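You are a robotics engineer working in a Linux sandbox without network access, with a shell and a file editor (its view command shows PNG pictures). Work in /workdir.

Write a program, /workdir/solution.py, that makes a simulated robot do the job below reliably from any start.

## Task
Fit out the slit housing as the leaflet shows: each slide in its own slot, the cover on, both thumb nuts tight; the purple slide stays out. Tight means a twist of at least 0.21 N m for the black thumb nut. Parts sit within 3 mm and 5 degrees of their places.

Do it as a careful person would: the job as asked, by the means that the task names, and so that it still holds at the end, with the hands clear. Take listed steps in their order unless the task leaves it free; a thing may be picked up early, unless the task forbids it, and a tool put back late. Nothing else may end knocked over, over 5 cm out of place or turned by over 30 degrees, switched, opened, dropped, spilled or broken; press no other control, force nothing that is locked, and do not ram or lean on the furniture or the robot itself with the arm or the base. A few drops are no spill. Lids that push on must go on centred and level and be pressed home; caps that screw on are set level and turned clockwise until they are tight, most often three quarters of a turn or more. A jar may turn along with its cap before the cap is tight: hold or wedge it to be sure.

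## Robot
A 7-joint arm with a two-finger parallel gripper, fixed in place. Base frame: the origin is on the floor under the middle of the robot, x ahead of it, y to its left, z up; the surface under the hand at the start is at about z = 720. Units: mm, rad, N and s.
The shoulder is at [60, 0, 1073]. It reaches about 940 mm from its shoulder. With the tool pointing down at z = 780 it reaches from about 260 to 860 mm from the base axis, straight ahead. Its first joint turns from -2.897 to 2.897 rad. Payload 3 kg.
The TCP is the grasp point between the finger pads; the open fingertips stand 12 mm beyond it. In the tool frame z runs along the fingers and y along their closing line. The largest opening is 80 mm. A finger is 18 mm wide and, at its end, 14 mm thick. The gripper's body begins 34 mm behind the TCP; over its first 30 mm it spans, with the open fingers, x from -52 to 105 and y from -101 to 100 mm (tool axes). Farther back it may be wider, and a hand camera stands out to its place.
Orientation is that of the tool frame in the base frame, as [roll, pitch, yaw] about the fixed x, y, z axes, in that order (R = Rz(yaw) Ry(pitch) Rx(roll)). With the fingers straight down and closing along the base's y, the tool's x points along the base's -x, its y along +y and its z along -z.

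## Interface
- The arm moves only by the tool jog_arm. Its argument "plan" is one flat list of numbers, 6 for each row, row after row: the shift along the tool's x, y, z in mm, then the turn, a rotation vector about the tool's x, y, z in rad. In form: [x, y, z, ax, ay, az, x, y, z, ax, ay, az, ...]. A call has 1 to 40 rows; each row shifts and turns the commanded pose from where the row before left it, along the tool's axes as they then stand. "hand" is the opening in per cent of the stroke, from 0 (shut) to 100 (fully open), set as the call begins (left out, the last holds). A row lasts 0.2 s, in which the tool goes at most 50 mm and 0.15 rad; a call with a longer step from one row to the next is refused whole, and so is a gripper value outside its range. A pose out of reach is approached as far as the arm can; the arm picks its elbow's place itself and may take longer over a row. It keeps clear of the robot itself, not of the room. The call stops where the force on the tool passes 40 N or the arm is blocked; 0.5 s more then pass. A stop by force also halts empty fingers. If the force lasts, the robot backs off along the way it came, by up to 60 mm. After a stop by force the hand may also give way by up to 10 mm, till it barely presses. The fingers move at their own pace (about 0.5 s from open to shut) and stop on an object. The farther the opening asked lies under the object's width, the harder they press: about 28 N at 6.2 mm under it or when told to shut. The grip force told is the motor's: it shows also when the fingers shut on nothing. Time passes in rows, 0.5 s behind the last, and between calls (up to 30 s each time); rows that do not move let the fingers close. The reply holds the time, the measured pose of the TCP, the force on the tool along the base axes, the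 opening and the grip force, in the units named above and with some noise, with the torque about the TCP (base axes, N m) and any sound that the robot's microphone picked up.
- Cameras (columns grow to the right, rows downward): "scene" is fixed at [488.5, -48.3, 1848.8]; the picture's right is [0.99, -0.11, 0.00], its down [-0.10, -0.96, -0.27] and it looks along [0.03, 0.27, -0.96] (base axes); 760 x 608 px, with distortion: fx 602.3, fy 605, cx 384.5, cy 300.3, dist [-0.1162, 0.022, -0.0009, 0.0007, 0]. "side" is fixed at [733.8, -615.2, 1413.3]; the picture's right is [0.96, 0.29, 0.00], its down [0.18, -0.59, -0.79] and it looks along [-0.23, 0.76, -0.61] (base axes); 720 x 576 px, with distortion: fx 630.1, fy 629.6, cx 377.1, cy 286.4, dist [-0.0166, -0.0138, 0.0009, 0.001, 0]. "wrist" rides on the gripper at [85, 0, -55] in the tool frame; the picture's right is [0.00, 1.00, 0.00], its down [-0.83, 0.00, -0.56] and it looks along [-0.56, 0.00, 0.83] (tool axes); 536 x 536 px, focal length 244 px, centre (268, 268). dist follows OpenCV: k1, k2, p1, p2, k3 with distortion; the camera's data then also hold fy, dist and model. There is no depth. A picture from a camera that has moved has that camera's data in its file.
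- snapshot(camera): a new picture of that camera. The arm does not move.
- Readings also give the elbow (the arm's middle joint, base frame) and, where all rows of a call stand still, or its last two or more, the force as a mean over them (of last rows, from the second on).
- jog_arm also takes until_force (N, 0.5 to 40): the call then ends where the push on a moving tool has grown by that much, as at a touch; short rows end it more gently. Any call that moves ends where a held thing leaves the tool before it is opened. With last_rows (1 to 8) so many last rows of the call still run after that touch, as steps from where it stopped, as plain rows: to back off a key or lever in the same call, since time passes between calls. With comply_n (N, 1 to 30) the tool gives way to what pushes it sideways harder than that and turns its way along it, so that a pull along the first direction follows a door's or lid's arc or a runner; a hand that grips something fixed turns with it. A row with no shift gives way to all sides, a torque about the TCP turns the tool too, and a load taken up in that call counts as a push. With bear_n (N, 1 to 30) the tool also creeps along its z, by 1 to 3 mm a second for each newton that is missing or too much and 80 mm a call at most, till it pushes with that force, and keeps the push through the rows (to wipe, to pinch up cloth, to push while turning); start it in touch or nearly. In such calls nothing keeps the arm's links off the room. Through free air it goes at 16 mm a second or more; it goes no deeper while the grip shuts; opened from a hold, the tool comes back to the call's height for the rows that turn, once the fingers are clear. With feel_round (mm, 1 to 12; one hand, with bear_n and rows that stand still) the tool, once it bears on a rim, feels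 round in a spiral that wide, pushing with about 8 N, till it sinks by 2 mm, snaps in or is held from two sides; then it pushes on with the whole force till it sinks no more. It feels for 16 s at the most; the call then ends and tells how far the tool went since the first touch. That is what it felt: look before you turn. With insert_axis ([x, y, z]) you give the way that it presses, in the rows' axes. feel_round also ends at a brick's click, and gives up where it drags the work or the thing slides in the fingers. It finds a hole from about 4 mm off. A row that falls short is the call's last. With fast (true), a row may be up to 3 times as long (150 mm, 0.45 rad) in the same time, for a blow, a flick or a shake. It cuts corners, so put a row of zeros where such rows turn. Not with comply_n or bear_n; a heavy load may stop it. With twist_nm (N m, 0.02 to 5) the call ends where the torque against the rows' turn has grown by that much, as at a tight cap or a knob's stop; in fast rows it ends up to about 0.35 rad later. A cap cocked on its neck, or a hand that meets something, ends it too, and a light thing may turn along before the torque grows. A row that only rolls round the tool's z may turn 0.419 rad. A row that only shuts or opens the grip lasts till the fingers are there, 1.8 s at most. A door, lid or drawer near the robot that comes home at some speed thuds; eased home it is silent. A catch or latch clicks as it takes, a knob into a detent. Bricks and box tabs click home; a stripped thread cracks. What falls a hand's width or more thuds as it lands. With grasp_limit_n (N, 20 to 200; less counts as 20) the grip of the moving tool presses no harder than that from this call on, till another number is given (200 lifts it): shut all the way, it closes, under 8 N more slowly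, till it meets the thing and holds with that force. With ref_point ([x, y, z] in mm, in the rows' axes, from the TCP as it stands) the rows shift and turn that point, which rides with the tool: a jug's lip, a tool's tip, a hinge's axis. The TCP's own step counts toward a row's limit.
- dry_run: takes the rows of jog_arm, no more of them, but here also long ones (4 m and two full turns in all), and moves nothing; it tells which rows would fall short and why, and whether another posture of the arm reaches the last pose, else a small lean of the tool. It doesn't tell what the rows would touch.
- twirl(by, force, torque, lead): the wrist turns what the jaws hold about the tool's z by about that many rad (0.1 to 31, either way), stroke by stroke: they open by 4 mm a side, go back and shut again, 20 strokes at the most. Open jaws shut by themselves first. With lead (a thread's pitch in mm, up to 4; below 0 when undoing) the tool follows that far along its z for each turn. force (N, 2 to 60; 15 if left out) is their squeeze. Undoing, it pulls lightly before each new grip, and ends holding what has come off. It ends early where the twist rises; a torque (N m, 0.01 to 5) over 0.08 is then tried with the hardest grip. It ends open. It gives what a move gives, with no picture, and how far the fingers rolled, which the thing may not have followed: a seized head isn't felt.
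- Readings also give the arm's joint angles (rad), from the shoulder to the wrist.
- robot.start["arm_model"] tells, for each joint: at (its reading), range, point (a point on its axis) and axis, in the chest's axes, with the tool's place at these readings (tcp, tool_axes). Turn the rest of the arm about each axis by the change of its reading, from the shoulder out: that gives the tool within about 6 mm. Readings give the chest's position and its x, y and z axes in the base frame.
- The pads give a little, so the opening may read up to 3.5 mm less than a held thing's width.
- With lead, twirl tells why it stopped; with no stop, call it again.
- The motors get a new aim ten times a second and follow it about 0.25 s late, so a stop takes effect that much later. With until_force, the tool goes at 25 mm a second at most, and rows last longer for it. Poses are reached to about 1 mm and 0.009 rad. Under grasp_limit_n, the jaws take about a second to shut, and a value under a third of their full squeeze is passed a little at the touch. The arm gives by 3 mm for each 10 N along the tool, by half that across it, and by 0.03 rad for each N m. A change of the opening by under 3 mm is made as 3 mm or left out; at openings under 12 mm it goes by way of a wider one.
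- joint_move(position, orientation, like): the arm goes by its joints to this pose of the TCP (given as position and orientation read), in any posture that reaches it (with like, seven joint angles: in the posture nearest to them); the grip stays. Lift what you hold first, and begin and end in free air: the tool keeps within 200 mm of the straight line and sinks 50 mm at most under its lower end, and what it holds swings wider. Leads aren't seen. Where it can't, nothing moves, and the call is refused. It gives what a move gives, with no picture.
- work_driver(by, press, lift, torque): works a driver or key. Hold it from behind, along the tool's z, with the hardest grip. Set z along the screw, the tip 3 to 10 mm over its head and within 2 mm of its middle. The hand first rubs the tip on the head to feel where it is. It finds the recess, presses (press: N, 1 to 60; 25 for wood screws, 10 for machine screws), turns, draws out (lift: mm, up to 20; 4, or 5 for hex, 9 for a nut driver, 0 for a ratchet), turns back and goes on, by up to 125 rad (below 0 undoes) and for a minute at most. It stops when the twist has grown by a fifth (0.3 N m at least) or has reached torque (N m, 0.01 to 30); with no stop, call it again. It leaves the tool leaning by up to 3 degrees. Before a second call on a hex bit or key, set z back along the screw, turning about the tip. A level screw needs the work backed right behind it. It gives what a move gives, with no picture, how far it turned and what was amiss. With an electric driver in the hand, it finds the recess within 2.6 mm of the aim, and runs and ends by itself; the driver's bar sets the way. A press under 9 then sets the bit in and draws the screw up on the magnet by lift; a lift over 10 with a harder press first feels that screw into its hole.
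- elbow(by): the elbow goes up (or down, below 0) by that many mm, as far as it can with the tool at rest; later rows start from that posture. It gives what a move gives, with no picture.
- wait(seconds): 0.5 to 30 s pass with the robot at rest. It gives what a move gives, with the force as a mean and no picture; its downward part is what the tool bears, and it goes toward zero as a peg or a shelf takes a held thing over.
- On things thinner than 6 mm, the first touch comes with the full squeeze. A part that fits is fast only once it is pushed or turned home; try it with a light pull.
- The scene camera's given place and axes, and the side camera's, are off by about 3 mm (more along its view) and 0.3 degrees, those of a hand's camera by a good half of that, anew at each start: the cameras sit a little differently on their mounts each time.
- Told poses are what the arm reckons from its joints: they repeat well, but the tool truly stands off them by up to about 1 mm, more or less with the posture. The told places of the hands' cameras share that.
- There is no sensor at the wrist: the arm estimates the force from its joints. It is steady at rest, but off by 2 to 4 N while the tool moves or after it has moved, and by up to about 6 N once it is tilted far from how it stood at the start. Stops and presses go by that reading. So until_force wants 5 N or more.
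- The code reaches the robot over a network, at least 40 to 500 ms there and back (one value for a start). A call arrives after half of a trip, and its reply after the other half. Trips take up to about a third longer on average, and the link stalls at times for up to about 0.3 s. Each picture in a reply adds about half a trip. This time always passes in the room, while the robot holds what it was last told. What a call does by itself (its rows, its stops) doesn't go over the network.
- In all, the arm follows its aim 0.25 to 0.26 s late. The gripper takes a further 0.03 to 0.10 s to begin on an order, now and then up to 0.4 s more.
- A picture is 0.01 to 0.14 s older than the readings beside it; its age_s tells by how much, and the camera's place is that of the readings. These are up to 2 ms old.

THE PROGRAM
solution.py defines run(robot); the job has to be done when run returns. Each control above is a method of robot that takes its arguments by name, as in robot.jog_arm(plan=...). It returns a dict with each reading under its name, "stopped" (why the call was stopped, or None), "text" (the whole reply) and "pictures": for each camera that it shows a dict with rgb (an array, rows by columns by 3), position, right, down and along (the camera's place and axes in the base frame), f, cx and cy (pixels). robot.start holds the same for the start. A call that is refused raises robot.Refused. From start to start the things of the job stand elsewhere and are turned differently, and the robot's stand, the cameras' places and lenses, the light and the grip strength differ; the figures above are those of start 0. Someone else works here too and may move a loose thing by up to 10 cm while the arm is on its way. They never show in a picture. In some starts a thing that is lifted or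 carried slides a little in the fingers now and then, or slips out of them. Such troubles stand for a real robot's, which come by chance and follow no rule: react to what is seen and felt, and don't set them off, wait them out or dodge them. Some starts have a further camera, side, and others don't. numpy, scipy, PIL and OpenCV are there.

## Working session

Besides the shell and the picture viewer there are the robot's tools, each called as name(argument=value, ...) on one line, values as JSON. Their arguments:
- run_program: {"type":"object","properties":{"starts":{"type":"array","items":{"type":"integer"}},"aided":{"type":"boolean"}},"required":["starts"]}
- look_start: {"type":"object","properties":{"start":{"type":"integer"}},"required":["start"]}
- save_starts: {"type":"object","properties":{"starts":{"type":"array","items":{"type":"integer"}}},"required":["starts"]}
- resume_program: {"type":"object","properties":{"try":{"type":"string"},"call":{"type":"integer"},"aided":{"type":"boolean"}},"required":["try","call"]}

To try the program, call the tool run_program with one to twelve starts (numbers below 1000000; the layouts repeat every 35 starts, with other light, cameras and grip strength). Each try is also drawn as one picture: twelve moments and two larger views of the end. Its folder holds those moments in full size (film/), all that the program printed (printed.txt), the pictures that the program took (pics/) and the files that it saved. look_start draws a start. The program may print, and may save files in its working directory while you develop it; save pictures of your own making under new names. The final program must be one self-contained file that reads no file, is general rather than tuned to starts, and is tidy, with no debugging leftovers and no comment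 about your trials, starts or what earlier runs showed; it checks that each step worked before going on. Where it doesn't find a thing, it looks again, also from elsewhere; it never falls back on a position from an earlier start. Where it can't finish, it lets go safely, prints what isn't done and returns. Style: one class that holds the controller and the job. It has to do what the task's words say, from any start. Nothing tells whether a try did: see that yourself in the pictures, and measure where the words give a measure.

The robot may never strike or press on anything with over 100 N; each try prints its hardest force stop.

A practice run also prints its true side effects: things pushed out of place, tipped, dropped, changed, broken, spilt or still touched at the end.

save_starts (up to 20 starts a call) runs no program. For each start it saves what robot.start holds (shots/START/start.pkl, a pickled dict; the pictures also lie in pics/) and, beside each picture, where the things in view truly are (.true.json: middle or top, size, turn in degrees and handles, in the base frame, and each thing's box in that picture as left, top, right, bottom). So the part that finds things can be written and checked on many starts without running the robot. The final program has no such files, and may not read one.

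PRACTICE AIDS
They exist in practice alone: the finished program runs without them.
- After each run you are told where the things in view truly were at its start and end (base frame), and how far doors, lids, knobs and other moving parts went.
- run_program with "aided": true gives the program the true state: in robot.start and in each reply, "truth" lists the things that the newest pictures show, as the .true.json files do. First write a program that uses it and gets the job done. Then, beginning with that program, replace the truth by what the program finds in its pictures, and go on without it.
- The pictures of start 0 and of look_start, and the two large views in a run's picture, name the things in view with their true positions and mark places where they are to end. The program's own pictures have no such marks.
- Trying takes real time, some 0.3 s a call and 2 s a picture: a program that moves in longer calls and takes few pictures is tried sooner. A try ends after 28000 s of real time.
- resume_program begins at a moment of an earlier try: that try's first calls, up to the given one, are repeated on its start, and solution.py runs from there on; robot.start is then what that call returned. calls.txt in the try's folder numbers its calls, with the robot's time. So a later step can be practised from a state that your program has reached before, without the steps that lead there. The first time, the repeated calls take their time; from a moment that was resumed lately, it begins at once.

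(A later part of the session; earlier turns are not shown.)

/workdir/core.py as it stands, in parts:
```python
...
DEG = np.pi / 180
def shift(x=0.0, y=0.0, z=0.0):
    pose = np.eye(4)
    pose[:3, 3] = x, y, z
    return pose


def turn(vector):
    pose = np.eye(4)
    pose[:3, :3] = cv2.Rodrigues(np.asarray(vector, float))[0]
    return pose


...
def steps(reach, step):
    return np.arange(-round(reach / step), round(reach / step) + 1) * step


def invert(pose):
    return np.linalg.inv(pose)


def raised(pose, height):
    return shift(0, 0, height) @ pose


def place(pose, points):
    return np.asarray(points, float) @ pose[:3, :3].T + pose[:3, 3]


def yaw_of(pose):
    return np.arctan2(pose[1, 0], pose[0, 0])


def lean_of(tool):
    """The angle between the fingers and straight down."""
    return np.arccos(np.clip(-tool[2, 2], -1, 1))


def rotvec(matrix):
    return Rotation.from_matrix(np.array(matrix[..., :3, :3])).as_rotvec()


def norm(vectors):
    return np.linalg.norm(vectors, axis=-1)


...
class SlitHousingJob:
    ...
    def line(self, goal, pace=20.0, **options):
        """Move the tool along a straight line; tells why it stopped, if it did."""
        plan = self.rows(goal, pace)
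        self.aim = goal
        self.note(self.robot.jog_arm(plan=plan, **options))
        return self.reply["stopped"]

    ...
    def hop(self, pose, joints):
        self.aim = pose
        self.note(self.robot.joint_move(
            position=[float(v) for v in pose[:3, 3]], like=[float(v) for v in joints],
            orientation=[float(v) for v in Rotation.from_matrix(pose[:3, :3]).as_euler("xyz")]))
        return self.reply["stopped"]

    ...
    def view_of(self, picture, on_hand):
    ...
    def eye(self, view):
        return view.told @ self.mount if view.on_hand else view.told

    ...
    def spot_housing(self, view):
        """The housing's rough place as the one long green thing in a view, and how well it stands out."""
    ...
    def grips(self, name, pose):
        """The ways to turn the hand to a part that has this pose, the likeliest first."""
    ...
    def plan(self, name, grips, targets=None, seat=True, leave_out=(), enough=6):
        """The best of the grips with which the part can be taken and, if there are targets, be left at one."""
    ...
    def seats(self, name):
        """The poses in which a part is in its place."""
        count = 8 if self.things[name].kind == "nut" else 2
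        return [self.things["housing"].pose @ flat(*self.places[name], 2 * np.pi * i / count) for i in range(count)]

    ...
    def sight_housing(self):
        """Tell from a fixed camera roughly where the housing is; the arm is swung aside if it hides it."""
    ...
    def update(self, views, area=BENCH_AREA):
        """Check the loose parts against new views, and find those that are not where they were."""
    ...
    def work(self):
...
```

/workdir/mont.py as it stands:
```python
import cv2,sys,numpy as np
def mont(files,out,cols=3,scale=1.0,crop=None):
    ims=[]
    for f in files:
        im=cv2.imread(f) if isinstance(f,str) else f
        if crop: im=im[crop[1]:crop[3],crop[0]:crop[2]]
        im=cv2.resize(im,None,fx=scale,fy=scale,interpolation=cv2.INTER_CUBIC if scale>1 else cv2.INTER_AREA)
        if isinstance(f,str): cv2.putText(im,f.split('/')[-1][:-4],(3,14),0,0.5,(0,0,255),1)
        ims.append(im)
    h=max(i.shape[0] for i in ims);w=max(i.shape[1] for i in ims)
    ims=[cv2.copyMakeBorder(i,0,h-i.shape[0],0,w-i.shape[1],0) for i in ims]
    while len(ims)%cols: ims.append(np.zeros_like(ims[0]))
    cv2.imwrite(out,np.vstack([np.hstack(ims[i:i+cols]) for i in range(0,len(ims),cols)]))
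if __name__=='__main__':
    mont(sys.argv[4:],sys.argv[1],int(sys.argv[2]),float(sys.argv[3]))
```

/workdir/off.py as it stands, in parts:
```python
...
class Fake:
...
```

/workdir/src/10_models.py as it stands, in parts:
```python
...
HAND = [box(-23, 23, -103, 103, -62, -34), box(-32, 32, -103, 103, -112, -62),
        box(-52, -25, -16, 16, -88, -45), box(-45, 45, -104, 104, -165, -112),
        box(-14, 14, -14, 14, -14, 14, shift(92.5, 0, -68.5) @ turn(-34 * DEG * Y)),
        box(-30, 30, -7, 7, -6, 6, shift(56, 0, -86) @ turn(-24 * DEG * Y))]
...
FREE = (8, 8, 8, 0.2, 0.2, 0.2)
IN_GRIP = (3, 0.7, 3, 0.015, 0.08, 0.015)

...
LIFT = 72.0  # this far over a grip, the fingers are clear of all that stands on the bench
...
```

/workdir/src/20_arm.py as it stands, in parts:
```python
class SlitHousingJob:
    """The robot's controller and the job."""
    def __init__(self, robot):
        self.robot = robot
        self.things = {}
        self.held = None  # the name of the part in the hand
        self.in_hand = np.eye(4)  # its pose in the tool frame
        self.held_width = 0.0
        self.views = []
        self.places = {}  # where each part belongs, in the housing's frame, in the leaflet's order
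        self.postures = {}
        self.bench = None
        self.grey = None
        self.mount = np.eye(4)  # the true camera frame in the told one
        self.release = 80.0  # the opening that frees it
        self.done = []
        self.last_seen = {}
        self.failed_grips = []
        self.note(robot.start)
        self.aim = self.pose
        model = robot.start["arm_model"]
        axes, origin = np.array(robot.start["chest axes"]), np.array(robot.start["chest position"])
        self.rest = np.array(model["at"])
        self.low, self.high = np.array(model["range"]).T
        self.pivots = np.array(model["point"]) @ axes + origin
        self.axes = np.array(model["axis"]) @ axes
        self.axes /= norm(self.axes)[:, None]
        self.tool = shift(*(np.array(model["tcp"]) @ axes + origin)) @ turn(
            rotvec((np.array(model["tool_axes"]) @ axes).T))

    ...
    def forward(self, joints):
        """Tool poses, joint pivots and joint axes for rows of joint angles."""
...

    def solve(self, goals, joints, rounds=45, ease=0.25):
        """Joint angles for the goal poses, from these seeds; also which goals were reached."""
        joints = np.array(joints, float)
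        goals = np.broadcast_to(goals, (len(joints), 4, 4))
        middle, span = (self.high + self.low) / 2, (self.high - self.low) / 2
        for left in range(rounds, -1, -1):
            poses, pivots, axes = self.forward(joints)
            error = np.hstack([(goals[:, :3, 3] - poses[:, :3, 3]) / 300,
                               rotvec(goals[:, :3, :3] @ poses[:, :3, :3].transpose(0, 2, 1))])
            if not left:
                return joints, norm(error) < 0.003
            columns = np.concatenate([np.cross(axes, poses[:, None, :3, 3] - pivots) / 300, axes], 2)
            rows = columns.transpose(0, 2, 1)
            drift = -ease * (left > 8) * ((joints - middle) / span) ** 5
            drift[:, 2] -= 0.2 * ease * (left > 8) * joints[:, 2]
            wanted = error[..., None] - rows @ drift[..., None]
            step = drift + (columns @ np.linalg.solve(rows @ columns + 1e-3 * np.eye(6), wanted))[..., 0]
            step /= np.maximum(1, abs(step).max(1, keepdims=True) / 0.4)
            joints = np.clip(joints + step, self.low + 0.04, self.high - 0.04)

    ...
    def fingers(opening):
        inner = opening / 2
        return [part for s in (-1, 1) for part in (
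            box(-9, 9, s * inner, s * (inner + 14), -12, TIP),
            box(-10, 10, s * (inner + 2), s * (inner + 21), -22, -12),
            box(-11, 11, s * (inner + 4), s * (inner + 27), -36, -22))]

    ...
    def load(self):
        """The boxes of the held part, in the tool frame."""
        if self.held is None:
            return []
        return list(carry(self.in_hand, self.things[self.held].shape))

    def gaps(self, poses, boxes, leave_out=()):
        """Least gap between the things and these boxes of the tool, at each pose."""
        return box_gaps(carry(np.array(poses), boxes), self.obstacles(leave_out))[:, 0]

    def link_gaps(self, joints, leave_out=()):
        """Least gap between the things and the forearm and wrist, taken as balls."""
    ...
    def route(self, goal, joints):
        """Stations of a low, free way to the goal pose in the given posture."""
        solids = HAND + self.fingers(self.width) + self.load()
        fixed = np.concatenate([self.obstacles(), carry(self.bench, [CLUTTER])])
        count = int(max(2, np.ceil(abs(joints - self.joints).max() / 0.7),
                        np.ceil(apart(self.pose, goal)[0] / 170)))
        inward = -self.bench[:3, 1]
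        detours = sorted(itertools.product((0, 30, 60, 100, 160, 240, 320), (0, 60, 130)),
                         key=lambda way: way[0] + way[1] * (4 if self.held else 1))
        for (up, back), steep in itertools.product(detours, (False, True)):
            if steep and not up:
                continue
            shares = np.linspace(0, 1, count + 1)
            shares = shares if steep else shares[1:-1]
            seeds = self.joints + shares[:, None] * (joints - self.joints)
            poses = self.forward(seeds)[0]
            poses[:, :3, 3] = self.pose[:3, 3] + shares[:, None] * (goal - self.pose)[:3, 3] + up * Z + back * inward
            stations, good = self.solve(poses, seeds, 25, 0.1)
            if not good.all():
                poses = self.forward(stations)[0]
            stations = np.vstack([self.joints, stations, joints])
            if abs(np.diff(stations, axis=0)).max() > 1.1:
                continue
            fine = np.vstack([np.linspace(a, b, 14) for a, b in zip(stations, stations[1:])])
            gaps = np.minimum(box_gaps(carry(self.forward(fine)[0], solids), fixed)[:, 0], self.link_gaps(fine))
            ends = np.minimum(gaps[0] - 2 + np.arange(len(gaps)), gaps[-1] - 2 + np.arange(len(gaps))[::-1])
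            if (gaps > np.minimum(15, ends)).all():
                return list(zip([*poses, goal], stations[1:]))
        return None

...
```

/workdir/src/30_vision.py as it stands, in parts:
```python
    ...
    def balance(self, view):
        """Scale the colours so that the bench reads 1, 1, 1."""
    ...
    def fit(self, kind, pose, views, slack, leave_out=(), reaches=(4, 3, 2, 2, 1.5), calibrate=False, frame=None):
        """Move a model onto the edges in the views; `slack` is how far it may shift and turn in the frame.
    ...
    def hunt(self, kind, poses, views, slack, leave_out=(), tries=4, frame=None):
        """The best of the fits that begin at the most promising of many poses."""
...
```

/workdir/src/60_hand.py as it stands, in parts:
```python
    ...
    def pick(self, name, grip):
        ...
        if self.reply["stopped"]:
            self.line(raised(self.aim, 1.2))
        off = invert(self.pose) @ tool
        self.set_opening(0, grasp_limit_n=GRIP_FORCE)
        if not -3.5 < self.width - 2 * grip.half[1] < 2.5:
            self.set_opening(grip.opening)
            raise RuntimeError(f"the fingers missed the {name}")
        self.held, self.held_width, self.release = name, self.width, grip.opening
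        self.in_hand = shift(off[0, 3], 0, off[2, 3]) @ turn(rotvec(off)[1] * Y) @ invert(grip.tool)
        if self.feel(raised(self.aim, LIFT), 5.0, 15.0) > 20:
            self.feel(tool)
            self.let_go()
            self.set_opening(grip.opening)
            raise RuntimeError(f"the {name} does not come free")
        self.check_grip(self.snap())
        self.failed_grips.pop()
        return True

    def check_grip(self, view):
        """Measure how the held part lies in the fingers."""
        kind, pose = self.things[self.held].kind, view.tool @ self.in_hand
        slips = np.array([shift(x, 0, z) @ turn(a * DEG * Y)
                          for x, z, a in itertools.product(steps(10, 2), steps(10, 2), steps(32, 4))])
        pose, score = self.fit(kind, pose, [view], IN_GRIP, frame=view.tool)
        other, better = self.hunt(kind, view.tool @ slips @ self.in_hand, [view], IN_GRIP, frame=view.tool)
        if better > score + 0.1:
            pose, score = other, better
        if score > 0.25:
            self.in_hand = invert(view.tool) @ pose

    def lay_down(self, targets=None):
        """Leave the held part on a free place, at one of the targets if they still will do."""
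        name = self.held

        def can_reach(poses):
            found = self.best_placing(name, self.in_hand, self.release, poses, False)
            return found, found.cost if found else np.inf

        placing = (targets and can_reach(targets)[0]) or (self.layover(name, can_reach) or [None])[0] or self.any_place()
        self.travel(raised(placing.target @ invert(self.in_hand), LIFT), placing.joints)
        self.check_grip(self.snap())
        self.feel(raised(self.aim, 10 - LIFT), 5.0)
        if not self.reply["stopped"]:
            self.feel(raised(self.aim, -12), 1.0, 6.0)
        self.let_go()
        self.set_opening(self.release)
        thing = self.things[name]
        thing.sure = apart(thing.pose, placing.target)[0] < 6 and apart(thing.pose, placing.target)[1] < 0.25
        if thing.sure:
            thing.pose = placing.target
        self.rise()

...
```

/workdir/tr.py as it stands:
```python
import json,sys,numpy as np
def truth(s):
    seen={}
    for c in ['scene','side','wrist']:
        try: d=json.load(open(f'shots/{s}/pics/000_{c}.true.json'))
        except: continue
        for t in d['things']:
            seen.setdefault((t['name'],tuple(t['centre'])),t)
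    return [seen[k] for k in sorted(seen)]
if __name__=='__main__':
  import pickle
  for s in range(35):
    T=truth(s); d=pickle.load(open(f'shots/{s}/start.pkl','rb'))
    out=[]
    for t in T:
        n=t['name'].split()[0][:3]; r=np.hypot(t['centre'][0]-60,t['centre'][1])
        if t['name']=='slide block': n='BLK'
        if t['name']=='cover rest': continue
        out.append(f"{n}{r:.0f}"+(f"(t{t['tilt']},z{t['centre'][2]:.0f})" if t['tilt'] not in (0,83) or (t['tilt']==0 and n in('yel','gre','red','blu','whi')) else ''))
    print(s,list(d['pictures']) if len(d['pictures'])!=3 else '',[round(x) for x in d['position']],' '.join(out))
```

```bash
cd /workdir && df -h . | tail -1; du -sh runs/* | tail -8; ls runs/009_start3/pics | head -8; cat runs/009_start3/pics/*wrist.json | head -c 600; echo; head -12 runs/009_start3/calls.txt; python3 - <<'E'
import pickle
d=pickle.load(open('/workdir/shots/3/start.pkl','rb')); print(d['text'][:1500]); print(d['arm_model']['axis'],d['arm_model']['range'],d['arm_model']['tool_axes'])
E
```

```text
/dev/vda        252G  2.0G   80G   3% /
18M	runs/009_start7
18M	runs/009_start8
17M	runs/009_start9
4.9M	runs/010_start9
15M	runs/011_start9
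26M	runs/012_start9
3.7M	runs/013_start9
3.7M	runs/014_start9
000_scene.json
000_scene.png
000_side.json
000_side.png
000_wrist.json
000_wrist.png
005_wrist.json
005_wrist.png
{"position": [-58.1, 512.0, 1102.5], "right": [-0.0026, 1.0, 0.0024], "down": [0.8276, 0.0007, 0.5614], "along": [0.5614, 0.0035, -0.8276], "f": 244.4, "cx": 268.0, "cy": 268.0, "age_s": 0.131}{"position": [207.1, 652.4, 989.8], "right": [0.6936, 0.7204, 0.0032], "down": [0.7204, -0.6936, -0.0024], "along": [0.0006, 0.004, -1.0], "f": 244.4, "cx": 268.0, "cy": 268.0, "age_s": 0.107}{"position": [152.4, 509.8, 1010.0], "right": [0.6941, 0.7199, -0.0005], "down": [0.7199, -0.6941, -0.0013], "along": [-0.0012, 0.0005, -1.0], "f": 244.4, "cx": 268.0, "cy": 268.0, "age_s": 0.118}{"position": [287.4
1 2.2 s jog_arm
2 3.7 s joint_move
3 5.0 s joint_move
4 5.2 s snapshot
5 6.6 s joint_move
6 7.8 s joint_move
7 8.0 s snapshot
8 9.9 s joint_move
9 11.1 s joint_move
10 11.3 s snapshot
11 12.3 s joint_move
12 13.4 s joint_move
clock: 0.0
position: [26.8, 512.6, 1047.4]
orientation: [3.14, -0.002, -3.14]
ft_force: [0.0, 0.0, 0.0]
wrist_torque: [0.0, 0.0, 0.0]
width: 80.0
gripper_force: 0.0
joint angles: [1.033, -0.091, 0.593, 2.224, 0.061, 0.993, 1.588]
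elbow: [40.8, 57.1, 1393.9]
chest position: [-0.1, 0.1, 1073.0]
chest axes: [[1.0, 0.0, 0.0], [0.0, 1.0, 0.0], [0.0, 0.0, 1.0]]
[[0.0, 0.0, 1.0], [-0.8585, 0.5128, 0.0], [-0.0468, -0.0783, 0.9958], [-0.9973, -0.0524, -0.051], [-0.0163, 0.8389, -0.544], [-0.9998, -0.0188, 0.001], [-0.001, 0.002, -1.0]] [[-2.86234, 2.86234], [-1.72788, 1.72788], [-2.86234, 2.86234], [0.10472, 3.03687], [-2.86234, 2.86234], [-0.57596, 3.12414], [-3.64774, 2.07694]] [[-1.0, -0.0019, 0.001], [-0.0019, 1.0, 0.002], [-0.001, 0.002, -1.0]]
```

```bash
cd /workdir && cat > ed.py <<'E'
def sub(f,a,b,n=1):
    f='/workdir/src/'+f; s=open(f).read(); assert s.count(a)>=1,(f,a); open(f,'w').write(s.replace(a,b) if n==0 else s.replace(a,b,n))
def between(f,a,b,new):
    f='/workdir/src/'+f; s=open(f).read(); i=s.index(a); k=s.index(b,i+1) if b else len(s); open(f,'w').write(s[:i]+new+s[k:])
E
python3 - <<'E'
from ed import *
between('60_hand.py',"        room = (self.high","        self.line(self.aim @ turn(0.08","""        if self.high[6] - self.joints[6] < 0.7:
            self.line(self.aim @ turn(-0.7 * Z))
""")
between('50_look.py',"    def sight_housing","    def survey",'''    def sight_housing(self):
        """Tell from the scene camera roughly where the housing is; the arm is swung aside if it hides it."""
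        for swing in (0, 0.6, -1.2):
            if swing:
                self.hop(raised(turn(swing * Z) @ self.pose, 40), self.joints + swing * np.eye(7)[0])
            pose, score = self.spot_housing(self.view_of(self.robot.snapshot(camera="scene")["pictures"]["scene"], False))
            if score > 0.45:
                return pose
        raise RuntimeError("the housing was not found")

''')
E
cat > dev_log.py <<'E'


# ---- development logging ----
import pickle, time, copy, traceback, inspect
np.set_printoptions(precision=1, suppress=True, linewidth=200)
_f = open('dev.txt', 'w'); _S = []; _J = SlitHousingJob; _calls = [0]; _fits = []
def say(*a):
    print(f'[{_calls[0]}]', *a, file=_f, flush=True)
def short(n): return n[0] + n.split()[-1][:3] if ' ' in n else n[:4]
def inH(j, P):
    Q = invert(j.bench) @ P
    return f"({Q[0,3]:.1f},{Q[1,3]:.1f},{Q[2,3]:.1f})"
def delta(D):
    r = rotvec(D) / DEG
    return f"({D[0,3]:.1f},{D[1,3]:.1f},{D[2,3]:.1f}|{r[0]:.1f},{r[1]:.1f},{r[2]:.1f})"
class Counted:
    def __init__(s, r): s._r = r
    def __getattr__(s, k):
        v = getattr(s._r, k)
        if k in ('start', 'Refused'): return v
        def call(**kw):
            _calls[0] += 1
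            try: r = v(**kw)
            except s._r.Refused as e: say('REFUSED', k, e); raise
            if k == 'twirl': say('  twirl', round(kw['by'], 1), r['fingers rolled'], r['strokes'], r['position'][2], r['width'], r['stopped'])
            elif r.get('stopped'): say('  stop', inspect.stack()[2].function, inspect.stack()[3].function, r['stopped'][:70], r['ft_force'], r['position'][2], r['wrist_torque'][2])
            snd = [l for l in r.get('text', '').split('\n') if 'sound' in l or 'heard' in l]
            if snd: say('  SOUND', snd)
            return r
        return call
def wrap(name, after):
    old = getattr(_J, name)
    def new(j, *a, **k):
        pre = SimpleNamespace(in_hand=j.in_hand, t=time.process_time(), nfit=len(_fits), things={n: t.pose for n, t in j.things.items()})
        r = old(j, *a, **k); after(j, pre, r, *a, **k); return r
    setattr(_J, name, new)
def state(j):
    return copy.deepcopy({k: v for k, v in j.__dict__.items() if k not in ('robot', 'views', 'postures', 'reply')})
def on_snap(j, pre, v):
    _S.append(dict(call=_calls[0], tag='/'.join(f.function for f in inspect.stack()[2:8] if f.function != 'new'), state=state(j)))
    v.call = _calls[0]
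    with open('states.pkl', 'ab') as f: pickle.dump(_S[-1], f)
def scores(pre): return f"{_fits[pre.nfit]:.2f}/{max(_fits[pre.nfit:]):.2f}" if len(_fits) > pre.nfit else '-'
wrap('snap', on_snap)
wrap('fit', lambda j, pre, r, *a, **k: _fits.append(r[1]))
wrap('find_part', lambda j, pre, r, n, *a: say(' find', short(n), f'{r[1]:.2f}', '' if r[0] is None else inH(j, r[0]) + f' t{np.degrees(np.arccos(r[0][2,2].clip(-1,1))):.0f}'))
wrap('find_level', lambda j, pre, r, n, *a: say(' find', n, f'{r[1]:.2f}', inH(j, r[0]), f'{yaw_of(invert(j.bench) @ r[0]) / DEG:.0f}'))
wrap('find_leaflet', lambda j, pre, r, *a: say(' leaflet', f'{r[1]:.2f}', inH(j, r[0]), f'{yaw_of(invert(j.bench) @ r[0]) / DEG:.0f}'))
wrap('find_housing', lambda j, pre, r, *a: say(' housing', f'{r[1]:.2f}', delta(j.mount)))
wrap('printed_order', lambda j, pre, r, *a: say(' order', r))
wrap('confirm', lambda j, pre, r, n: say(' confirm', short(n), scores(pre), f'moved {r:.1f}', (j.things[n].pose - pre.things[n])[:3, 3]))
wrap('check_grip', lambda j, pre, r, v: say('  grip', scores(pre), delta(j.in_hand @ invert(pre.in_hand)), 'foot', (j.pose @ j.in_hand - j.pose @ pre.in_hand)[:3, 3] @ j.bench[:3, :3], 'w', j.width))
wrap('housing_error', lambda j, pre, r, v: say('  housing', scores(pre), delta(invert(j.bench) @ r @ j.bench)))
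wrap('caught', lambda j, pre, r, n, t: say('  caught', r, delta(invert(t) @ j.pose @ j.in_hand), 'F', j.reply['ft_force']))
wrap('height_over_seat', lambda j, pre, r, n: say(' SITS', short(n), scores(pre), None if r is None else round(r, 1)))
wrap('resists', lambda j, pre, r: say('  resists', r))
wrap('shut_in', lambda j, pre, r: say('shut in', r, f'{time.process_time() - pre.t:.0f}s'))
wrap('blocker', lambda j, pre, r, *a: say(' BLOCKER', a[0], r))
wrap('layover', lambda j, pre, r, n, *a: say(' layover', short(n), r and inH(j, r[1][0]), f'{time.process_time() - pre.t:.0f}s'))
wrap('lay_down', lambda j, pre, r, *a: say(' laid down', {short(n): (inH(j, t.pose), t.sure) for n, t in j.things.items() if n in pre.things and norm(t.pose - pre.things[n]).max() > 0}))
wrap('press', lambda j, pre, r, n: say(' PRESSED', n))
wrap('look_round', lambda j, pre, r, s: say(' looked round', inH(j, shift(*s))))
_pick, _insert, _persist = _J.pick, _J.insert, _J.persist
def pick(j, n, g):
    T = g.at @ g.tool
    say('PICK', short(n), inH(j, T), f'w{2*g.half[1]:.0f} o{g.opening:.0f} lean{lean_of(T)/DEG:.0f} cost{g.cost:.1f}'); return _pick(j, n, g)
def insert(j, n, p):
    T = p.target @ invert(j.in_hand)
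    say('INSERT', short(n), f'lean{lean_of(T)/DEG:.0f} cam{T[2,0]:+.1f} h{p.height:.0f} cost{p.cost:.1f}'); return _insert(j, n, p)
def persist(j, step, *a, **k):
    def logged(*a):
        with open('marks.pkl', 'ab') as f: pickle.dump(dict(call=_calls[0], step=step.__name__, args=a, state=state(j)), f)
        try: return step(*a)
        except (RuntimeError, j.robot.Refused) as e: say('SETBACK', e); raise
    return _persist(j, logged, *a, **k)
_J.pick, _J.insert, _J.persist = pick, insert, persist
def run(robot):
    j = _J(Counted(robot))
    try: j.work()
    except Exception: say(traceback.format_exc()); raise
    finally: say('END', len(j.done), f'cpu {time.process_time():.0f}s clock {j.reply["clock"]:.0f}s')
E
echo 'cat src/*.py > core.py; cat core.py dev_log.py > solution.py' > build.sh; sh build.sh; python3 -m pyflakes core.py 2>&1 | head
```

```text
python3.13: No module named pyflakes
```

run_program(starts=[9])

```text
start 9: the program ran to its end; ended at 194 s after 98 calls; force stops 0; side effects: none; picture: runs/015_start9/film.png
truly, at the start (base frame, mm): yellow attenuator slide middle [384.0, 132.0, 725.0], turned -173.0 degrees; green nickel filter slide middle [359.0, 244.0, 728.0], turned 45.0 degrees; red divergence slit slide middle [69.0, 515.0, 725.0], turned 118.0 degrees; blue beam mask slide middle [253.0, 340.0, 725.0], turned 144.0 degrees; white scatter slit slide middle [402.0, 575.0, 725.0], turned 66.0 degrees; brass foil cassette middle [152.0, 621.0, 749.0], turned -11.0 degrees; brass foil cassette middle [306.0, 506.0, 749.0], turned -60.0 degrees; slotted cover middle [695.0, 58.0, 737.0], turned 54.0 degrees; black thumb nut middle [774.0, -41.0, 733.0], turned -23.0 degrees; black thumb nut middle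 [558.0, 57.0, 733.0], turned 93.0 degrees; purple pinhole slide middle [215.0, 485.0, 759.0], turned -45.0 degrees; slide block middle [226.0, 474.0, 736.0], turned -45.0 degrees
truly, at the end (base frame, mm): yellow attenuator slide middle [384.0, 132.0, 725.0], turned -173.0 degrees; green nickel filter slide middle [359.0, 244.0, 728.0], turned 45.0 degrees; red divergence slit slide middle [69.0, 515.0, 725.0], turned 118.0 degrees; blue beam mask slide middle [253.0, 340.0, 725.0], turned 144.0 degrees; white scatter slit slide middle [402.0, 575.0, 725.0], turned 66.0 degrees; brass foil cassette middle [500.0, 201.0, 766.0], turned -44.0 degrees; brass foil cassette middle [385.0, 316.0, 766.0], turned 135.0 degrees; slotted cover middle [695.0, 58.0, 737.0], turned 54.0 degrees; black thumb nut middle [774.0, -41.0, 733.0], turned -23.0 degrees; black thumb nut middle [558.0, 57.0, 733.0], turned 93.0 degrees; leaflet middle [600.0, 374.0, 853.0], turned -45.0 degrees; purple pinhole slide middle [215.0, 485.0, 759.0], turned -45.0 degrees; slide block middle [226.0, 474.0, 736.0], turned -45.0 degrees; cover rest middle [695.0, 58.0, 727.0], turned -36.0 degrees
Setback: there is no free way for the arm.
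Setback: there is no free way for the arm.
Setback: there is no free way for the arm.
Setback: there is no free way for the arm.
Setback: there is no free way for the arm.
Setback: there is no free way for the arm.
Setback: there is no free way for the arm.
Setback: there is no free way for the arm.
Setback: there is no free way for the arm.
Setback: there is no free way for the arm.
Not done: yellow, green, red, blue, white, cover, first nut, second nut.
```

```bash
cd /workdir; head -50 runs/015_start9/dev.txt; tail -1 runs/015_start9/dev.txt; ls runs/015_start9/pics | tail -4; tail -4 runs/015_start9/calls.txt
```

```text
[29]  housing 0.79 (1.0,0.1,-0.8|-0.1,0.0,0.2)
[29]  leaflet 0.66 (30.0,97.2,-0.0) -0
[29]  find block 0.76 (-304.9,0.1,0.0) 0
[29]  find cover 0.80 (320.3,37.3,14.0) 99
[29]  find red 0.59 (-417.6,-90.6,2.6) t86
[29]  find gree 0.67 (-38.5,-41.4,11.9) t96
[29]  find blue 0.59 (-162.4,-71.0,1.5) t83
[29]  find purp 0.61 (-320.2,0.5,9.7) t1
[29]  find fnut 0.65 (224.0,-60.2,-0.0) t0
[29]  find snut 0.60 (446.6,22.9,-0.0) t0
[29]  find yell 0.66 (65.2,-106.9,3.4) t84
[29]  find fcas 0.59 (-271.8,79.5,0.0) t0
[29]  find scas 0.53 (-462.2,51.9,0.0) t0
[29]  find whit 0.64 (-241.1,169.2,1.5) t83
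[32]  order ['yellow', 'green', 'red', 'blue', 'white']
[32] shut in [] 2s
[32] PICK fcas (-271.8,79.5,49.0) w12 o26 lean0 cost0.1
[37]  confirm fcas 0.74/0.74 moved 1.1 [-0.3  0.3 -0. ]
[43]   grip 0.68/0.68 (-1.1,-0.3,0.9|0.1,0.4,0.0) foot [-0.6 -0.6 -0.9] w 12.0
[43] INSERT fcas lean1 cam-0.0 h0 cost0.0
[48]   grip 0.68/0.68 (-0.6,0.2,0.2|-0.2,0.9,0.2) foot [-0.4 -0.2 -0.2] w 12.0
[48]   housing 0.79/0.79 (0.0,0.1,0.0|-0.0,0.0,0.0)
[51]   stop feel insert stopped in row 33: the force on the tool changed by as much as was ask [1.9, -1.2, 0.6] 785.6 0.17
[52]   grip 0.65/0.67 (-1.7,-0.2,0.5|0.1,2.0,-0.1) foot [ 0.2 -0.  -0.4] w 12.0
[52]   caught True (-0.5,-1.2,-1.1|1.9,0.2,0.1) F [1.9, -1.2, 0.6]
[61]   housing 0.71/0.71 (-0.0,-0.0,0.2|-0.0,0.0,0.0)
[61]  SITS fcas 0.71/0.71 -0.2
[61] PICK scas (-462.2,51.9,49.0) w12 o26 lean0 cost0.1
[66]  confirm scas 0.70/0.70 moved 1.5 [ 0.6 -0.1 -0. ]
[72]   grip 0.73/0.73 (-1.7,-0.3,0.7|0.1,0.0,0.0) foot [-0.6  1.6 -0.7] w 12.0
[72] INSERT scas lean0 cam-0.0 h0 cost0.0
[77]   grip 0.70/0.71 (0.3,0.3,-0.0|-0.2,1.5,0.2) foot [-0.5 -1.6 -0. ] w 12.0
[77]   housing 0.79/0.79 (-0.3,-0.3,-0.1|-0.0,-0.0,0.0)
[84]   grip 0.62/0.63 (1.0,-0.1,-0.3|0.2,2.4,0.0) foot [ 0.3 -3.   0.2] w 12.0
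[84]   caught True (0.2,2.1,0.1|2.7,0.2,0.2) F [2.1, 0.7, 2.4]
[93]   housing 0.74/0.74 (-0.1,-0.4,0.0|-0.0,-0.0,0.0)
[93]  SITS scas 0.74/0.74 -0.1
[93] PICK yell (36.9,-143.4,19.1) w16 o30 lean29 cost2.2
[94] SETBACK there is no free way for the arm
[94] PICK yell (36.9,-143.4,19.1) w16 o30 lean29 cost2.2
[94] SETBACK there is no free way for the arm
[94] PICK yell (36.9,-143.4,19.1) w16 o30 lean29 cost2.2
[94] SETBACK there is no free way for the arm
[94] PICK yell (36.9,-143.4,19.1) w16 o30 lean29 cost2.2
[94] SETBACK there is no free way for the arm
[94] PICK yell (36.9,-143.4,19.1) w16 o30 lean29 cost2.2
[94] SETBACK there is no free way for the arm
[94] PICK yell (36.9,-143.4,19.1) w16 o30 lean29 cost2.2
[94] SETBACK there is no free way for the arm
[94] PICK yell (36.9,-143.4,19.1) w16 o30 lean29 cost2.2
[98] END 2 cpu 42s clock 193s
115_wrist.json
115_wrist.png
121_wrist.json
121_wrist.png
95 190.0 s joint_move
96 191.3 s joint_move
97 193.1 s jog_arm
98 193.4 s snapshot
```

```bash
cd /workdir && cat >> off.py <<'E'
def loadall(f):
    out=[]; f=open(f,'rb')
    while True:
        try: out.append(pickle.load(f))
        except EOFError: return out
def rundir(r):
    return sorted(glob.glob(f'runs/{r}' if '_' in str(r) else f'runs/*_start{r}'))[-1]
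def picture(d,k):
    f=sorted(glob.glob(d+'/pics/*_wrist.png'))[1:][k]; p=json.load(open(f[:-3]+'json')); p['rgb']=cv2.imread(f)[...,::-1].copy(); return p
def restore(r,call=None,marks=False,views=0):
    """job in the state of the last snapshot (or mark) at or before this call; and that view"""
    d=rundir(r); n=int(d.split('start')[1]); j=SlitHousingJob(Fake(n%35)); S=loadall(d+'/states.pkl')
    def view(k):
        j.__dict__.update(pickle.loads(pickle.dumps(S[k]['state']))); v=j.view_of(picture(d,k),True); v.tag=S[k]['tag']; v.call=S[k]['call']; return v
    V=[view(k) for k in range(len(S)) if 'survey' in S[k]['tag']] if marks else []
    ks=[k for k in range(len(S)) if call is None or S[k]['call']<=call]
    W=[view(k) for k in ks[-max(1,views):]]
    if marks: j.__dict__.update([m for m in loadall(d+'/marks.pkl') if call is None or m['call']<=call][-1]['state'])
    j.views=V
    for v in V: j.balance(v)
    return j,(W if views else W[-1])
E
export OMP_NUM_THREADS=1 OPENBLAS_NUM_THREADS=1; cat > t7.py <<'E'
from off import *
j,v=restore(9,94,True)
G=j.grips('yellow',j.things['yellow'].pose); g,c=j.plan('yellow',G,j.seats('yellow'))
goal=raised(g.at@g.tool,LIFT); print(j.joints,g.joints,j.width)
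print(j.route(goal,g.joints) is None, j.gaps([j.pose,goal],HAND+j.fingers(30)), j.link_gaps(np.array([j.joints,g.joints])))
for s in np.linspace(0,1,7):
    q=j.joints+s*(g.joints-j.joints); P=j.forward(q[None])[0][0]; print(place(invert(j.bench),P[:3,3]),lean_of(P)/DEG)
E
python3 t7.py
```

```text
[ 0.37  0.15 -0.03  2.51  0.01  0.49 -0.45] [ 2.15  0.75 -1.15  2.8   2.44  0.33 -1.39] 29.4
True [25. 25.] [100. 100.]
[111.23 -29.74 145.43] 0.1288350352116758
[ 55.78 -51.27  91.01] 8.749410424097208
[ 22.78 -83.86  50.98] 11.542815181008995
[  13.13 -117.23   29.63] 8.392110391347314
[  20.44 -141.18   30.09] 3.0303702974816433
[  32.71 -149.71   52.11] 13.915247495352952
[  36.94 -143.44   91.11] 29.004093317027973
```

```bash
cd /workdir && python3 - <<'E'
from ed import *
f='20_arm.py'
sub(f,"def solve(self, goals, joints, rounds=45, ease=0.25):","def solve(self, goals, joints, rounds=45, ease=0.25, facing=True):")
sub(f,'''"""Joint angles for the goal poses, from these seeds; also which goals were reached."""''','''"""Joint angles for the goal poses, or for their places alone, from these seeds; also which were reached."""''')
sub(f,"                               rotvec(goals[:, :3, :3] @","                               facing * rotvec(goals[:, :3, :3] @")
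sub(f,"- pivots) / 300, axes], 2)","- pivots) / 300, facing * axes], 2)")
sub(f,'''            stations, good = self.solve(poses, seeds, 25, 0.1)
            if not good.all():
                poses = self.forward(stations)[0]
''','''            stations = self.solve(poses, seeds, 6, facing=False)[0]
            poses = self.forward(stations)[0]
''')
f='60_hand.py'
between(f,"    def check_grip","    def lay_down",'''    def check_grip(self, view):
        """Measure how the held part lies in the fingers: nearly as it was taken, unless it has plainly slipped."""
        kind = self.things[self.held].kind
        slips = np.array([shift(x, 0, z) @ turn(a * DEG * Y)
                          for x, z, a in itertools.product(steps(10, 2), steps(10, 2), steps(32, 4))])
        pose, score = self.fit(kind, view.tool @ self.as_taken, [view], AS_TAKEN, reaches=(2, 2, 1.5), frame=view.tool)
        other, better = max(self.fit(kind, pose, [view], SLIPPED, frame=view.tool),
                            self.hunt(kind, view.tool @ slips @ self.in_hand, [view], SLIPPED, frame=view.tool),
                            key=lambda fit: fit[1])
        if better > max(0.3, score + 0.09):
            pose, self.as_taken = other, invert(view.tool) @ other
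        self.in_hand = invert(view.tool) @ pose

''')
sub(f,"        self.in_hand = shift(off[0, 3]","        self.in_hand = self.as_taken = shift(off[0, 3]")
sub('20_arm.py',"        self.in_hand = np.eye(4)  # its pose in the tool frame","        self.in_hand = self.as_taken = np.eye(4)  # its pose in the tool frame, as last seen and as last known to be")
sub('10_models.py',"IN_GRIP = (3, 0.7, 3, 0.015, 0.08, 0.015)","AS_TAKEN = (0.2, 0.15, 0.2, 0.002, 0.003, 0.002)\nSLIPPED = (2, 0.3, 2, 0.004, 0.05, 0.004)")
E
sh build.sh; export OMP_NUM_THREADS=1 OPENBLAS_NUM_THREADS=1; python3 t7.py | head -2
```

```text
[ 0.37  0.15 -0.03  2.51  0.01  0.49 -0.45] [ 2.15  0.75 -1.15  2.8   2.44  0.33 -1.39] 29.4
False [25. 25.] [100. 100.]
```

run_program(starts=[9,0])

```text
start 9: the program ran to its end; ended at 245 s after 130 calls; force stops 0; side effects: none; picture: runs/016_start9/film.png
truly, at the start (base frame, mm): yellow attenuator slide middle [384.0, 132.0, 725.0], turned -173.0 degrees; green nickel filter slide middle [359.0, 244.0, 728.0], turned 45.0 degrees; red divergence slit slide middle [69.0, 515.0, 725.0], turned 118.0 degrees; blue beam mask slide middle [253.0, 340.0, 725.0], turned 144.0 degrees; white scatter slit slide middle [402.0, 575.0, 725.0], turned 66.0 degrees; brass foil cassette middle [152.0, 621.0, 749.0], turned -11.0 degrees; brass foil cassette middle [306.0, 506.0, 749.0], turned -60.0 degrees; slotted cover middle [695.0, 58.0, 737.0], turned 54.0 degrees; black thumb nut middle [774.0, -41.0, 733.0], turned -23.0 degrees; black thumb nut middle [558.0, 57.0, 733.0], turned 93.0 degrees; purple pinhole slide middle [215.0, 485.0, 759.0], turned -45.0 degrees; slide block middle [226.0, 474.0, 736.0], turned -45.0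 degrees
truly, at the end (base frame, mm): yellow attenuator slide middle [626.0, 117.0, 725.0], turned -45.0 degrees; green nickel filter slide middle [359.0, 244.0, 728.0], turned 45.0 degrees; red divergence slit slide middle [69.0, 515.0, 725.0], turned 118.0 degrees; blue beam mask slide middle [253.0, 340.0, 725.0], turned 144.0 degrees; white scatter slit slide middle [402.0, 575.0, 725.0], turned 66.0 degrees; brass foil cassette middle [500.0, 201.0, 766.0], turned -45.0 degrees; brass foil cassette middle [385.0, 316.0, 766.0], turned 135.0 degrees; slotted cover middle [695.0, 58.0, 737.0], turned 54.0 degrees; black thumb nut middle [774.0, -41.0, 733.0], turned -23.0 degrees; black thumb nut middle [558.0, 57.0, 733.0], turned 93.0 degrees; leaflet middle [600.0, 374.0, 853.0], turned -45.0 degrees; purple pinhole slide middle [215.0, 485.0, 759.0], turned -45.0 degrees; slide block middle [226.0, 474.0, 736.0], turned -45.0 degrees; cover rest middle [695.0, 58.0, 727.0], turned -36.0 degrees
Setback: there is no free way for the arm.
Setback: there is no free way for the arm.
Setback: there is no free way for the arm.
Setback: there is no free way for the arm.
Setback: there is no free way for the arm.
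Setback: there is no free way for the arm.
Setback: there is no free way for the arm.
Setback: there is no free way for the arm.
Setback: there is no free way for the arm.
Setback: there is no free way for the arm.
Not done: yellow, green, red, blue, white, cover, first nut, second nut.

start 0: the program ran to its end; ended at 1670 s after 821 calls; force stops 0; side effects: none; picture: runs/016_start0/film.png
truly, at the start (base frame, mm): yellow attenuator slide middle [285.0, 546.0, 725.0], turned 3.0 degrees; green nickel filter slide middle [340.0, 248.0, 728.0], turned 48.0 degrees; red divergence slit slide middle [404.0, 175.0, 725.0], turned -108.0 degrees; blue beam mask slide middle [307.0, 277.0, 725.0], turned -100.0 degrees; white scatter slit slide middle [464.0, 559.0, 725.0], turned -84.0 degrees; brass foil cassette middle [412.0, 402.0, 749.0], turned -86.0 degrees; brass foil cassette middle [475.0, 462.0, 749.0], turned -25.0 degrees; slotted cover middle [831.0, 4.0, 737.0], turned 19.0 degrees; black thumb nut middle [597.0, 17.0, 733.0], turned 156.0 degrees; black thumb nut middle [465.0, 119.0, 733.0], turned 67.0 degrees; purple pinhole slide middle [286.0, 414.0, 759.0], turned -45.0 degrees; slide block middle [297.0, 403.0, 736.0], turned -45.0 degrees
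truly, at the end (base frame, mm): yellow attenuator slide middle [479.0, 221.0, 766.0], turned 135.0 degrees; green nickel filter slide middle [496.0, 204.0, 766.0], turned 135.0 degrees; red divergence slit slide middle [513.0, 188.0, 766.0], turned 135.0 degrees; blue beam mask slide middle [530.0, 170.0, 766.0], turned 135.0 degrees; white scatter slit slide middle [547.0, 153.0, 766.0], turned 135.0 degrees; brass foil cassette middle [570.0, 130.0, 766.0], turned -45.0 degrees; brass foil cassette middle [455.0, 245.0, 766.0], turned -45.0 degrees; slotted cover middle [513.0, 188.0, 773.0], turned 135.0 degrees; black thumb nut middle [603.0, 97.0, 789.0], turned -136.0 degrees; black thumb nut middle [422.0, 278.0, 789.0], turned 129.0 degrees; leaflet middle [671.0, 303.0, 853.0], turned -45.0 degrees; purple pinhole slide middle [286.0, 414.0, 760.0], turned -45.0 degrees; slide block middle [297.0, 403.0, 736.0], turned -45.0 degrees
Setback: the first cassette slipped out of the fingers.
Setback: the green does not go in.
Setback: the green has shifted too far in the fingers.
Setback: the blue has shifted too far in the fingers.
Setback: the blue slipped out of the fingers.
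Setback: the first nut does not come tight.
The slit housing is fitted out.
```

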